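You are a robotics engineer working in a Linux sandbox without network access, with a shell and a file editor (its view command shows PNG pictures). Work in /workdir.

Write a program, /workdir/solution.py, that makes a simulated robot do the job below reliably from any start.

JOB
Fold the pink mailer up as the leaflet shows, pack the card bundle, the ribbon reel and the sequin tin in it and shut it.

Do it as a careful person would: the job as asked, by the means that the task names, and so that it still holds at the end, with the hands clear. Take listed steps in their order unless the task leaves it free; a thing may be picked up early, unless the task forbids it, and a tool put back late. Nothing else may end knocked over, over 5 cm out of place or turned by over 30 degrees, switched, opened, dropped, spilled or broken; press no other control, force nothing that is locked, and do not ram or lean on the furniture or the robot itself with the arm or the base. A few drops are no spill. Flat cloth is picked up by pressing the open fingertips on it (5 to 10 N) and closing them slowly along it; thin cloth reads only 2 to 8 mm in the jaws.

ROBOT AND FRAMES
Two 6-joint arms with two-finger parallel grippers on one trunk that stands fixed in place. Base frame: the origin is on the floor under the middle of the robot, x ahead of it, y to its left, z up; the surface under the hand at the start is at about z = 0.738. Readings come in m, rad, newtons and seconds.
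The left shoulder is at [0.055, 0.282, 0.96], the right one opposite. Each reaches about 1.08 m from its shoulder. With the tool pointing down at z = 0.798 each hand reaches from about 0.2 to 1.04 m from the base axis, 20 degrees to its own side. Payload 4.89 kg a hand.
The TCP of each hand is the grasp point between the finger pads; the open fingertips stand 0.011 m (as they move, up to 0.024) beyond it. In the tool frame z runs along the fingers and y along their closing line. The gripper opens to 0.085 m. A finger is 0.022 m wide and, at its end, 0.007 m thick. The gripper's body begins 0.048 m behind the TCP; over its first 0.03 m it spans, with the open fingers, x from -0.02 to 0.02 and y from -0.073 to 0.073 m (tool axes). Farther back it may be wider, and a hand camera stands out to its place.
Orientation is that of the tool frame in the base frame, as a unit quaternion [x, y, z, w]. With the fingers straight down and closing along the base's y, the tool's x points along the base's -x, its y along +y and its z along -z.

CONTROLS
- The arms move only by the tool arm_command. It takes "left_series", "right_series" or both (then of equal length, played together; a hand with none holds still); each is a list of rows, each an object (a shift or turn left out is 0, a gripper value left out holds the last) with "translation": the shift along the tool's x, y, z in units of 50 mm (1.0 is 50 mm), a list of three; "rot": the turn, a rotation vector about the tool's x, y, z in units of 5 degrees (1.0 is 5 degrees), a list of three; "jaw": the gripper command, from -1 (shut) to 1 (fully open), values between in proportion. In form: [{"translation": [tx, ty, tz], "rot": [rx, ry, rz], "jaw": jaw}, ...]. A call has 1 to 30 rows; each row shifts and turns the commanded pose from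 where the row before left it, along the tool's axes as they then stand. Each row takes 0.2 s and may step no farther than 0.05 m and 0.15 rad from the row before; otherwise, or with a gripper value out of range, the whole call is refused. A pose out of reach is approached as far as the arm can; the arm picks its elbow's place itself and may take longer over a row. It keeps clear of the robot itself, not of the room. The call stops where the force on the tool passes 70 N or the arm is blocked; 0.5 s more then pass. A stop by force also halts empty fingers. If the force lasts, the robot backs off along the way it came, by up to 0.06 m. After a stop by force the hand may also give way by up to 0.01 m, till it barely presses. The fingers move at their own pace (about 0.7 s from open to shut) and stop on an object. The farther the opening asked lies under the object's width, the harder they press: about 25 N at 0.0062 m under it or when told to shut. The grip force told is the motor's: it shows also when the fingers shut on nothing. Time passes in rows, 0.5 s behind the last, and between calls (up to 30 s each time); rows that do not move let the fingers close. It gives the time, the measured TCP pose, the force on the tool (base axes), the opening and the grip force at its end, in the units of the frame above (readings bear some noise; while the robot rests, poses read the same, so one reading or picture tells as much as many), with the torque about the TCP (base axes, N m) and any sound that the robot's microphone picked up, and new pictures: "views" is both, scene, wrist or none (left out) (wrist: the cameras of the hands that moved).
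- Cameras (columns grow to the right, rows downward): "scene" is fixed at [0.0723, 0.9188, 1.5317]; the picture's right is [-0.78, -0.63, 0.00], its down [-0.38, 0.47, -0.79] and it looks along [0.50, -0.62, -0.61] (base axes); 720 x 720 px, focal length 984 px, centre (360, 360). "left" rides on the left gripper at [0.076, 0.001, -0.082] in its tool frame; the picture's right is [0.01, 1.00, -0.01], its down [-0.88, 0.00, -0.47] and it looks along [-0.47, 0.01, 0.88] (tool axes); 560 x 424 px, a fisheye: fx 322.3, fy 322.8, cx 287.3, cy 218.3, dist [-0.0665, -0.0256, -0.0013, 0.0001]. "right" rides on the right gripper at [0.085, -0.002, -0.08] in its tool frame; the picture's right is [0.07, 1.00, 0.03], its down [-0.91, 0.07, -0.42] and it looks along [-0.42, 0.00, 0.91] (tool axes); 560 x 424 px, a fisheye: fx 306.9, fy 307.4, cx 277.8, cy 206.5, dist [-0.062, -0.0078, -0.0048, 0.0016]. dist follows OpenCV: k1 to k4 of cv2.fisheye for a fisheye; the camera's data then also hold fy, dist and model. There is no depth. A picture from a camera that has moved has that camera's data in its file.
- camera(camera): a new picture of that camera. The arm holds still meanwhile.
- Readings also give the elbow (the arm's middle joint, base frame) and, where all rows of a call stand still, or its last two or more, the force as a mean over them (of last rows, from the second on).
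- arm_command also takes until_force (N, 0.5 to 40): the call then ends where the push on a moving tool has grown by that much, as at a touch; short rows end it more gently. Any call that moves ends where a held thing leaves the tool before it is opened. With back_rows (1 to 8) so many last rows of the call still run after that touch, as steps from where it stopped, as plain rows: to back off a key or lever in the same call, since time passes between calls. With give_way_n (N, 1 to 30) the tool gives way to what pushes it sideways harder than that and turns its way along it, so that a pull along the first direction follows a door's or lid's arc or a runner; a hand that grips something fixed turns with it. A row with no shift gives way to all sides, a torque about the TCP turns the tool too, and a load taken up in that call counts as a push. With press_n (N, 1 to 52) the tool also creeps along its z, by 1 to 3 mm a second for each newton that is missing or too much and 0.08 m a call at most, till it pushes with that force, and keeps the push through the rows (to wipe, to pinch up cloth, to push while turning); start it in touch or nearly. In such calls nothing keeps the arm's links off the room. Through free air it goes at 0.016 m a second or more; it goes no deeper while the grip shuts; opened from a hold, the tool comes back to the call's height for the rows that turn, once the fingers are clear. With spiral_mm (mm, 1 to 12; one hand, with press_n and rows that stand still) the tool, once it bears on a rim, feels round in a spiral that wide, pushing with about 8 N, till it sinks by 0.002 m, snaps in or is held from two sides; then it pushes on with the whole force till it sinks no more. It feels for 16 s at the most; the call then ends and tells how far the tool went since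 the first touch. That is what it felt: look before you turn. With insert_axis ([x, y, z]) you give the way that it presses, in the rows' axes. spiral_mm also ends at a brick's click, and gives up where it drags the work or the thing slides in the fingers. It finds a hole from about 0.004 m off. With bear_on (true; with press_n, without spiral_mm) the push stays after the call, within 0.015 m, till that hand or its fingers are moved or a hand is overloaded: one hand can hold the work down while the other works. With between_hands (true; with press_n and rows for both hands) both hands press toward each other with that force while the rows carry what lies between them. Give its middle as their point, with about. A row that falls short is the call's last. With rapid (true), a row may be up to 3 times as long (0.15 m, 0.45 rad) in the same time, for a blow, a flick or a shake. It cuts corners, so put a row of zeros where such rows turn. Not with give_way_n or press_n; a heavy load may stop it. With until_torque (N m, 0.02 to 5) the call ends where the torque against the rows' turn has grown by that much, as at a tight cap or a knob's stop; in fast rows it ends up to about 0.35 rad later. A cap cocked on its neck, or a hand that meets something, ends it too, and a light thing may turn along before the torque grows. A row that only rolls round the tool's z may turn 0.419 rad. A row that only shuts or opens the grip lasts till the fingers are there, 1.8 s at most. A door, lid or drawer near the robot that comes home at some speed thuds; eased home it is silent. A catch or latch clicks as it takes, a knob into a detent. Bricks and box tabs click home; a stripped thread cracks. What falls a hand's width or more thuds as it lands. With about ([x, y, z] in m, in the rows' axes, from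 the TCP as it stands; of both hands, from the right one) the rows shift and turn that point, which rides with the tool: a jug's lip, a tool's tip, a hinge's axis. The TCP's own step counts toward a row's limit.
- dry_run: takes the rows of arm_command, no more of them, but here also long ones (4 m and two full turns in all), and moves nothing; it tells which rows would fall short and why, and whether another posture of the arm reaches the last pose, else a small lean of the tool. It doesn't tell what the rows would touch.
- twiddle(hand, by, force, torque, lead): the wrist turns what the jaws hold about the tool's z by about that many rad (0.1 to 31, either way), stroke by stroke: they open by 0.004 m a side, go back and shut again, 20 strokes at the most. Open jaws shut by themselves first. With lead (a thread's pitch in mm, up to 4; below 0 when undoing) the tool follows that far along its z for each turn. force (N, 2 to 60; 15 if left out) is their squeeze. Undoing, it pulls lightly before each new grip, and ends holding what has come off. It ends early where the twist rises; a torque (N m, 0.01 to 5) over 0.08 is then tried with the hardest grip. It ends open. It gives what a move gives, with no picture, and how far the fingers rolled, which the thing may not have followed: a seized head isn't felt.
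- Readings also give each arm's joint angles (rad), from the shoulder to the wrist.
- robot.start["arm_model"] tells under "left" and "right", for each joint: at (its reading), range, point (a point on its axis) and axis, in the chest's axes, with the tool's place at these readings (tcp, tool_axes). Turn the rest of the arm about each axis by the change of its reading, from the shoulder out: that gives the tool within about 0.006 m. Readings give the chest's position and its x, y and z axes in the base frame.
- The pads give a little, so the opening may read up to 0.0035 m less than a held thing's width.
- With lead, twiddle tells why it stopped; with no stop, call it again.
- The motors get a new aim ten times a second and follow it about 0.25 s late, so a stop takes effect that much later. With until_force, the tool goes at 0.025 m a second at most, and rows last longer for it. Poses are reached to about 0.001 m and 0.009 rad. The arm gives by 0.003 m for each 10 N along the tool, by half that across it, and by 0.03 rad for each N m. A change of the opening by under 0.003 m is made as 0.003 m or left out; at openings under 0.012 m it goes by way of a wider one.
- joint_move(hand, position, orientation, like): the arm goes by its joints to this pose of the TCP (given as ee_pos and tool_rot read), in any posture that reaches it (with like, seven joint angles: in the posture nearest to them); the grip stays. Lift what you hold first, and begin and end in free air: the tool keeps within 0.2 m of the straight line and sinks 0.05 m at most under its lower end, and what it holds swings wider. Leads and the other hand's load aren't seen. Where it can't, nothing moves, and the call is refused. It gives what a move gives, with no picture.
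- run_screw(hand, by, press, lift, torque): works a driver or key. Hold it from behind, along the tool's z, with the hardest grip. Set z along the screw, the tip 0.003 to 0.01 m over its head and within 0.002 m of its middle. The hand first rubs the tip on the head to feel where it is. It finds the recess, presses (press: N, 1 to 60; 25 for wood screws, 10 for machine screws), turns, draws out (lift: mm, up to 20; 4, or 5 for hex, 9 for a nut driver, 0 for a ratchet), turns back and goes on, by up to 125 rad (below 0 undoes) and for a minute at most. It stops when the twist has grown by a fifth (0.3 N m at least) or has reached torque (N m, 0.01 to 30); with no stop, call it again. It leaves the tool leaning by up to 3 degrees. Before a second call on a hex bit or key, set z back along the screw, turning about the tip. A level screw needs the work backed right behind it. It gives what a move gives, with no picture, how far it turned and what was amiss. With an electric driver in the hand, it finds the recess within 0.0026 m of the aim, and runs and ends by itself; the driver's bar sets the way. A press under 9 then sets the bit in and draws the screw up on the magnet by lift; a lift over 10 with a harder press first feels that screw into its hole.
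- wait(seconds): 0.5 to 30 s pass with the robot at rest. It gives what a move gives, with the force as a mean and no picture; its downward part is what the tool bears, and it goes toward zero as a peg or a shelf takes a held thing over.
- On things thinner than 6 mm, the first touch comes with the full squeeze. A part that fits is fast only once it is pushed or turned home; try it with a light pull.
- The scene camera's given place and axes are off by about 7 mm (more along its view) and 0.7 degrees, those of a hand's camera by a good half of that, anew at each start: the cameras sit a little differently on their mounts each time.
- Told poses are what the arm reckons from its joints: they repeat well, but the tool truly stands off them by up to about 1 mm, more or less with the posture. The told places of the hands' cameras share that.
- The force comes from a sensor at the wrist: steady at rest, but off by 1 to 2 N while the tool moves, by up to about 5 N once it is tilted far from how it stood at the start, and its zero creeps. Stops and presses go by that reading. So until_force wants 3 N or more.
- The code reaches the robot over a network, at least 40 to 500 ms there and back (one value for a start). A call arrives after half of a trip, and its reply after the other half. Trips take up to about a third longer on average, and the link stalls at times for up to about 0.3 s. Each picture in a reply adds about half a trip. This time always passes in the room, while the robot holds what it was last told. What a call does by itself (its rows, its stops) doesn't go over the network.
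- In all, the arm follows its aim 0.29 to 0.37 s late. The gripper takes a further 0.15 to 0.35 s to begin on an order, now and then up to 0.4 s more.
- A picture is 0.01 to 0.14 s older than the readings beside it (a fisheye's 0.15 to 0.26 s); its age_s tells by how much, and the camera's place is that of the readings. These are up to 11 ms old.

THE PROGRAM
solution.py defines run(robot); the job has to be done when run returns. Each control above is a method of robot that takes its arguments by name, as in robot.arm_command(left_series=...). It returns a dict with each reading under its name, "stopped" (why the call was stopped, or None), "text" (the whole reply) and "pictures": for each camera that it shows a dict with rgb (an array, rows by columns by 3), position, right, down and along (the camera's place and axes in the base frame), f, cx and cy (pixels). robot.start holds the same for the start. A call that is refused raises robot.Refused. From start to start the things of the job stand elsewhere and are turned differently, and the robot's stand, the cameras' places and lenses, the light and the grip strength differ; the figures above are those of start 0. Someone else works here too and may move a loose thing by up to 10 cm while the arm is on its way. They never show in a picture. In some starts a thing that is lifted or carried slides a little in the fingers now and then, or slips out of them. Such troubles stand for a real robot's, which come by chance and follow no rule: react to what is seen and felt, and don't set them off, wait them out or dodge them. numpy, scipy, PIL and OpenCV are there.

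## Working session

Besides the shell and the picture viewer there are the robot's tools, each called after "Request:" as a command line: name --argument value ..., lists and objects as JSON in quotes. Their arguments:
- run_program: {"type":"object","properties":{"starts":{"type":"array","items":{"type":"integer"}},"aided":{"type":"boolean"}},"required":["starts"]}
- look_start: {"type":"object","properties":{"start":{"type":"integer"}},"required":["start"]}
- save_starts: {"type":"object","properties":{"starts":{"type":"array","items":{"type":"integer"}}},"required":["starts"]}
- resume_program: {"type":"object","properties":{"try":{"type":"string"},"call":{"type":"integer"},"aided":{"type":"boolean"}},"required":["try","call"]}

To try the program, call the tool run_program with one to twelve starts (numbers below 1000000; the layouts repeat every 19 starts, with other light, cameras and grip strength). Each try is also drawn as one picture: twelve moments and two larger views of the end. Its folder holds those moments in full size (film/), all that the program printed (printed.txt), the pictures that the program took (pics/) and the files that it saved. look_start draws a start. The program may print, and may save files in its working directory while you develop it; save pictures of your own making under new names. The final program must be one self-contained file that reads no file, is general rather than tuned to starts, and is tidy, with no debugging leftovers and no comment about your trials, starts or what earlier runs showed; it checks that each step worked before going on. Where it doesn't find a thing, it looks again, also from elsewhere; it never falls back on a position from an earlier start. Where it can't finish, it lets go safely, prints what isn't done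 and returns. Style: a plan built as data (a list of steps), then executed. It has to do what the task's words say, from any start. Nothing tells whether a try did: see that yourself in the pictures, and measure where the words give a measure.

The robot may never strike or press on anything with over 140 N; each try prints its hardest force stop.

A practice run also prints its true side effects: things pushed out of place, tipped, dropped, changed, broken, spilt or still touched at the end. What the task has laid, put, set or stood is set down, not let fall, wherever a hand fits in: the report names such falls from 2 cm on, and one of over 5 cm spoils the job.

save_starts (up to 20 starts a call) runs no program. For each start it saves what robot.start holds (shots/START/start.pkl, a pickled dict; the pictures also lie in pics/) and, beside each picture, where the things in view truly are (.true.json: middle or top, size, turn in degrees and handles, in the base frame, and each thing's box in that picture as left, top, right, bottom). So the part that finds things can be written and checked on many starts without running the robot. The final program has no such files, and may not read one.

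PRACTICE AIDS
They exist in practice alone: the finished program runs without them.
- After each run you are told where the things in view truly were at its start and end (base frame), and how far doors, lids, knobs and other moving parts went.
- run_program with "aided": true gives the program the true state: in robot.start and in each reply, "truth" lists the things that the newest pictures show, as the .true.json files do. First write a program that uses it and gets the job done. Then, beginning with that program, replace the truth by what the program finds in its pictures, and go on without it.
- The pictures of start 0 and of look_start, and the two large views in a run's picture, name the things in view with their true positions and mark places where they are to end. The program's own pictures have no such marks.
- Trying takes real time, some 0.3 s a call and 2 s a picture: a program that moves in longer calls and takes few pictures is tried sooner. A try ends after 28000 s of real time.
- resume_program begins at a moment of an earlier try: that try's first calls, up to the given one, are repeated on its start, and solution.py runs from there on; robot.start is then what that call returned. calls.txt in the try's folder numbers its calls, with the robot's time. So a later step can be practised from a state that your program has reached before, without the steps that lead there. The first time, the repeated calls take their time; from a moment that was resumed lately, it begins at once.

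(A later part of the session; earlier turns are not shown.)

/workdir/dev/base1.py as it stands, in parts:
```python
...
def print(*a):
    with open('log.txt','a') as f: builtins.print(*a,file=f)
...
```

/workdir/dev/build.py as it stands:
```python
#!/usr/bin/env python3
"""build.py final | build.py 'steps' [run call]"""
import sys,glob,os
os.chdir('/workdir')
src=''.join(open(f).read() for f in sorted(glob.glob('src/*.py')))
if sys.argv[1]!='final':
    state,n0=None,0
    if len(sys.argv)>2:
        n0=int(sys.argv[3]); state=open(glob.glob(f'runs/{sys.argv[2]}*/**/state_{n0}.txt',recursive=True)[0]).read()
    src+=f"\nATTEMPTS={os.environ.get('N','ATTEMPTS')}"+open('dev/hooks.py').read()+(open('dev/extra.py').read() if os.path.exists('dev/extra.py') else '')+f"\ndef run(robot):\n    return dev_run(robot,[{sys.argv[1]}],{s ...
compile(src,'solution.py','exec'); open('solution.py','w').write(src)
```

```bash
cd /workdir && cat src/c_visiongifts.py src/g_lid.py; dev/c 93 164 205 140 | grep -v "withdraw\|seen"
```

```text
CELL = 0.002    # the grid on which the table is searched for gifts
USUAL_SIZE = {BUNDLE: (0.085, 0.055), REEL: (0.05, 0.05), TIN: (0.046, 0.046)}


def features(name, yaw):
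    """How a gift looks from above: (map, weights of the cells round its middle, mean that the map has there)."""
    x, y = np.mgrid[-30:31, -30:31] * CELL
    radius, (along, across) = np.hypot(x, y), np.tensordot(turn(UP, -yaw)[:2, :2], [x, y], 1)
    band, near, far = ((abs(across) < 0.02) & (abs(along - middle) < 0.009) for middle in (0, -0.027, 0.027))
    frame = abs(np.maximum(abs(along) - 0.05, abs(across) - 0.035)) < 0.003
    radial, lengthwise = np.exp(-2j * np.arctan2(y, x)), np.exp(-2j * np.radians(yaw))
    return {
        TIN: [("teal", radius < 0.02, 0.7), ("not teal", abs(radius - 0.033) < 0.004, 0.8),
              ("edges", (abs(radius - 0.023) < 0.002) * radial, 0.7)],
        REEL: [("dark", radius < 0.003, 1), ("pale", abs(radius - 0.014) < 0.006, 0.85),
               ("edges", (abs(radius - 0.005) < 0.0015) * radial, 0.8), ("edges", (abs(radius - 0.025) < 0.002) * radial, 0.7)],
        BUNDLE: [("pink", near | far, 0.9), ("pale", band, 0.85),
                 *(("red", pane / pane.sum() - other / other.sum(), 0.03) for pane, other in ((near, band), (far, band), (near | far, frame))),
                 ("edges", (abs(abs(across) - 0.027) < 0.002) * (abs(along) < 0.036) * -lengthwise, 0.7),
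                 ("edges", (abs(abs(along) - 0.041) < 0.004) * (abs(across) < 0.02) * lengthwise, 0.6)],
    }[name]


def feature_maps(view, grid):
    """The colours at the points of a level grid, and its edges as complex numbers with twice their normals' angles."""
    pixels = view.pixels(grid)
    red, green, blue, light = (view.sample(image, pixels) for image in (view.red, view.green, view.blue, view.light))
    shade = cv2.blur(cv2.dilate(green, np.ones((9, 9))), (5, 5)) - green
    teal, pink = (red < -0.25) & (abs(blue) < 0.22), (red > 0) & (red + blue > -0.08) & (blue < red) & (light > BLACK)
    pale = (abs(red) < 0.16) & (abs(blue + 0.1) < 0.15) & (shade < 0.3) & (light > 0.5)
    slopes = np.array([np.dot(np.dstack(np.gradient(image)), (1, 1j)) ** 2 for image in (green, 2 * red, 2 * blue)])
    return {"teal": teal, "not teal": ~teal, "pink": pink, "pale": pale, "dark": shade > 0.35, "red": np.clip(red, -0.1, 0.25),
            "edges": slopes.sum(axis=0) / (abs(slopes).sum(axis=0) + 0.001)}


def likeness(maps, name, yaw):
    """How much each cell looks like a gift's middle, from 0 to about 1."""
    shares = [signal.fftconvolve(maps[kind], weights[::-1, ::-1] / abs(weights).sum(), "same").real / mean
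              for kind, weights, mean in features(name, yaw)]
    return np.prod(np.interp(shares, (0.3, 1, 1.5), (0, 1, 1.05)), axis=0)


def spot_gifts(names, views, middle, reach):
    """Those of the named gifts that the views show with their tops level with a point and within reach of it."""
    grid = middle + np.dstack(np.mgrid[-reach:reach:CELL, -reach:reach:CELL, :1])
    maps, gifts = [feature_maps(view, grid) for view in views], {}
    for name in names:
        yaws = range(0, 180, 15) if name == BUNDLE else [None]
        each = np.array([[cv2.blur(cv2.dilate(likeness(seen, name, yaw or 0), np.ones((3, 3))), (3, 3)) for yaw in yaws]
                         for seen in maps], np.float32)
        scores = each.max(axis=0) + 0.1 * each.sum(axis=0)
        turned, row, column = np.unravel_index(scores.argmax(), scores.shape)
        if scores.max() > 0.45:
            gifts[name] = Gift(name, grid[row, column], *USUAL_SIZE[name], yaws[turned])
    return gifts


def gift_outline(gift):
    """Points on the edge of a disc's top, or of the bundle's pink panes, and the way off it at each."""
    if gift.yaw is None:
        off = np.array([toward(angle) for angle in range(0, 360, 6)])
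        return gift.top + off * gift.width / 2, off
    half = np.array([gift.length / 2 - 0.003, gift.width / 2 - 0.003, 0])
    quarter = [((1, share, 0), U) for share in np.linspace(0.1, 0.8, 7)] + [((share, 1, 0), V) for share in np.linspace(0.5, 0.9, 8)]
    points, off = np.concatenate([np.array(quarter) * (*signs, 0) for signs in product((-1, 1), repeat=2)]).swapaxes(0, 1)
    return gift.top + points * half @ turn(UP, gift.yaw).T, off @ turn(UP, gift.yaw).T


def fit_gift(gift, view, reaches, doubt):
    """Moves a gift, and changes its size by about doubt, till its outline matches a view. Gives None if it does not."""
    image = view.green / 2 + {BUNDLE: view.blue, REEL: -view.blue, TIN: -view.red}[gift.name]

    def built(changes):
        x, y, yaw, length, width = changes * (0.01, 0.01, 15, 1.5 * doubt, doubt)
        return replace(gift, top=gift.top + (x, y, 0), length=gift.length + length, width=gift.width + width,
                       yaw=None if gift.yaw is None else gift.yaw + yaw)

    def misses(changes, found, pixels, normals):
        return ((view.pixels(gift_outline(built(changes))[0][found]) - pixels) * normals).sum(axis=1)

    def costs(changes, match, blur):
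        return np.concatenate([softened(misses(changes, *match) / blur), changes])

    changes = np.zeros(5)
    for reach in reaches:
        match = find_drops(view, image, *gift_outline(built(changes)), reach, 0)
        changes = least_squares(costs, changes, args=(match, 600 * reach), max_nfev=20).x
    return built(changes) if (abs(misses(changes, *match)) < 2).sum() > 35 else None


# ----------------------------------------------------------------- the lid

def tuck_grips(job, side, angles):
    """The poses of a hand that has the upright lid's tuck flap in its jaws at these angles."""
    mailer = job.mailer
    point = [mailer.tuck_line + mailer.tuck_length - 0.032, side * (mailer.wing_line - 0.037), BOARD / 2]
    slant = mailer.folds[BACK] + mailer.folds.get(LID, 0) - 90
    return job.arms.easiest(side, ([mailer.pose(mailer.folded(TUCK, point, {TUCK: angle}),
                                                turn(-V, slant + angle) @ tool_axes(side * V, side * V, lean))
                                    for angle in angles] for lean in (20, 35, 50, 65)))


def wing_sweep(mailer, side, last):
    """The poses in which a fingertip swings a wing of the upright lid in to this angle."""
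    point = [mailer.lid_line + 0.62 * mailer.width, side * (mailer.wing_line + mailer.wing_depth - 0.016), 0]
    poses = []
    for angle in (-30, *np.linspace(0, last, 9)):
        forward, outward = np.interp(angle, (0, 150), (8, 30)), np.interp(angle, (60, 160), (35, 10))
        poses.append(pushing(mailer, ("wing", side), point, angle, turn(-V, forward) @ tool_axes(-U, side * V, outward)))
    return poses


def fold_wing(job, side):
    """The other hand steadies the lid by its tuck flap."""
    arms, mailer = job.arms, job.mailer
    sweep, (grip,) = wing_sweep(mailer, side, 165), tuck_grips(job, -side, [0])
    approach(job, {-side: grip.opened(0.05), side: sweep[0]}, 0.055)
    pinch(job, -side, grip, "the tuck flap")
    arms.move({side: sweep[1:]}, step=0.015)
    arms.wait(SETTING_TIME)
    arms.move({side: sweep[-2:3:-1]}, step=0.03)
    arms.set_jaws(-side, 0.04)


def hold_rim(job, side):
    """Sets two fingertips on a side wall, clear of the lid, and leaves them pressing."""
    mailer = job.mailer
    spot = [-0.01, side * (mailer.length / 2 + 0.005), mailer.height + 0.009]
    approach(job, {side: mailer.pose(spot, tool_axes(side * V, side * V, 22), 0.05)})
    job.arms.bear_down(side, 30)


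def fold_tuck(job):
    arms, side = job.arms, -job.near
    grips = tuck_grips(job, side, np.linspace(job.mailer.folds.get(TUCK, 0), 88, 12))
    hold_rim(job, -side)
    approach(job, {side: grips[0].opened(0.05)}, 0.055)
    pinch(job, side, grips[0], "the tuck flap")
    arms.move({side: grips[1:]})
    arms.wait(SETTING_TIME)
    arms.move({side: grips[:5:-1]})
    arms.set_jaws(side, 0.045)


def shut_lid(job):
    """One open finger bends the tuck flap in behind the front wall, and the other one presses the lid down."""
    arms, mailer, side = job.arms, job.mailer, job.near
    radius, flap, inside = mailer.tuck_line - mailer.lid_line, mailer.tuck_length, mailer.width - 0.014
    tuck = np.degrees(np.arccos((inside ** 2 - radius ** 2 - flap ** 2) / (2 * radius * flap)))
    entry = 90 - heading(radius * U + flap * toward(tuck))
    on_flap, on_lid = U * (mailer.tuck_line + 0.62 * flap), U * (mailer.tuck_line - 0.8 * flap)
    across = mailer.folded(LID, on_lid, {LID: entry}) - mailer.folded(TUCK, on_flap, {LID: entry, TUCK: tuck})
    opening, lean = np.linalg.norm(across), heading(across[::2])

    def guiding(lid, angle):
        slant = lean + max(0, lid - entry)
        back_of_finger = PAD_THICK * np.interp(lid + angle - slant, (75, 105), (1, 0))
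        point = mailer.folded(TUCK, on_flap, {LID: lid, TUCK: angle})
        return mailer.pose(point + turn(-V, slant) @ U * (back_of_finger + opening / 2),
                           tool_axes(side * V, -U, slant), opening)

    def pressing(lid, slant, width):
        point = mailer.folded(LID, on_lid, {LID: lid})
        return mailer.pose(point - turn(-V, slant) @ U * width / 2, tool_axes(side * V, -U, slant), width)

    start = np.array([mailer.folds.get(LID, 0), mailer.folds[TUCK] - 3])
    bent = np.array([min(start[0] + 12, entry - 10), 100])
    hold_rim(job, -side)
    approach(job, {side: guiding(*(start - (0, 20)))}, 0.04)
    arms.move({side: [guiding(*way) for way in np.linspace(start, bent, 4)]}, step=0.006)
    arms.move({side: [guiding(*way) for way in np.linspace(bent, (entry - 10, 100), 6)[1:]]}, step=0.01)
    arms.move({side: [guiding(entry + past, tuck) for past in (-6, 0, 8)]}, step=0.004)
    arms.move({side: [pressing(entry + 11, 12, opening), pressing(entry + 19, 5, opening).shifted(mailer.axes @ U * -0.003)]},
              step=0.004)
    arms.move({side: [pressing(lid, 5, opening + 0.015) for lid in np.linspace(entry + 20, 86, 3)]}, step=0.004)
    arms.feel(side, -UP * 0.02, 10)
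    arms.wait(SETTING_TIME)
    arms.move({side: [arms.aim[side].shifted(UP * 0.02)]}, step=0.005)
164 take_gift:8 r o50.8; 
165 pack:10 r e(-29,-251,-0) o26.8;  LEFT-TOOL
TROUBLE Failed('stopped in row 13 (right hand): the held thing left the tool; the commanded pose is now the measured one') |box(-2,0,1) y-0 
169 let_go:10 l o85.1; r; 
FAILED pack('ribbon reel',) call=170 stopped in row 13 (right hand): the held thing left the tool; the commanded pose is now the measured
== pack ribbon reel t=529 call=170 |box(-2,0,1) y-0 t0 card[5, -34, 11]t0
171 pack:6 l o85.1; 
172 sight_gift:5 r o70.4; 
  gift ribbon reel [-5.2 -0.  -2. ]
173 take_gift:3 r o70.4; 
174 take_gift:4 r e(0,-0,16) o69.3;  touch
175 take_gift:7 r o68.0; 
176 take_gift:8 r o51.3; 
177 pack:10 r e(0,-0,-2) o51.3; 
  inhand [-2.  0. 24.] 16
178 lower_gift:4 r e(1,-1,16) o51.3;  touch
179 lower_gift:7 r o51.3; |box(1,1,1) y-1 t0
180 pack:20 r o60.1; 
181 pack:23 r o60.1; 
== pack sequin tin t=564 call=182 |box(-1,0,1) y-0 t0 card[5, -34, 11]t0 ribb[36, 47, 10]t0
183 pack:6 l F(-2,-2,1) o85.1; 
184 sight_gift:5 r o66.0; 
  gift sequin tin [-0.8 -0.5 -0.5]
185 sight_gift:5 r o66.0; 
  gift sequin tin [-0.7 -0.7 -0.8]
186 take_gift:3 r o66.0; 
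187 take_gift:4 r e(0,0,21) o64.0;  touch
188 take_gift:7 r o63.6; 
189 take_gift:8 r o44.0; 
190 pack:10 r e(-12,-275,-1) o18.5;  LEFT-TOOL
TROUBLE Failed('stopped in row 14 (right hand): the held thing left the tool; the commanded pose is now the measured one') |box(-1,0,1) y-0 
194 let_go:10 l o85.1; r; 
FAILED pack('sequin tin',) call=195 stopped in row 14 (right hand): the held thing left the tool; the commanded pose is now the measured
== pack sequin tin t=594 call=195 |box(-1,0,1) y-1 t0 card[5, -34, 11]t0 ribb[36, 47, 10]t0
196 pack:6 l o85.1; 
197 sight_gift:5 r o66.4; 
  gift sequin tin [-3.7  0.1 -2.9]
198 take_gift:3 r o62.5; 
199 take_gift:4 r e(0,-0,15) o62.5;  touch
200 take_gift:7 r o62.5; 
201 take_gift:8 r o44.0; 
202 pack:10 r o44.0; 
  inhand [-3. -0. 21.] 16
203 lower_gift:4 r e(-1,-1,15) o44.0;  touch
204 lower_gift:7 r o44.0; 
205 pack:20 r o51.9; 
```

```bash
cd /workdir && python3 dev/build.py final && wc solution.py && grep -nE "open\(|pickle|truth|log\(" solution.py | grep -v "np.log" | head; python3 -c "import solution; print(len(solution.PLAN))"
```

```text
 1679 10499 83777 solution.py
19
```

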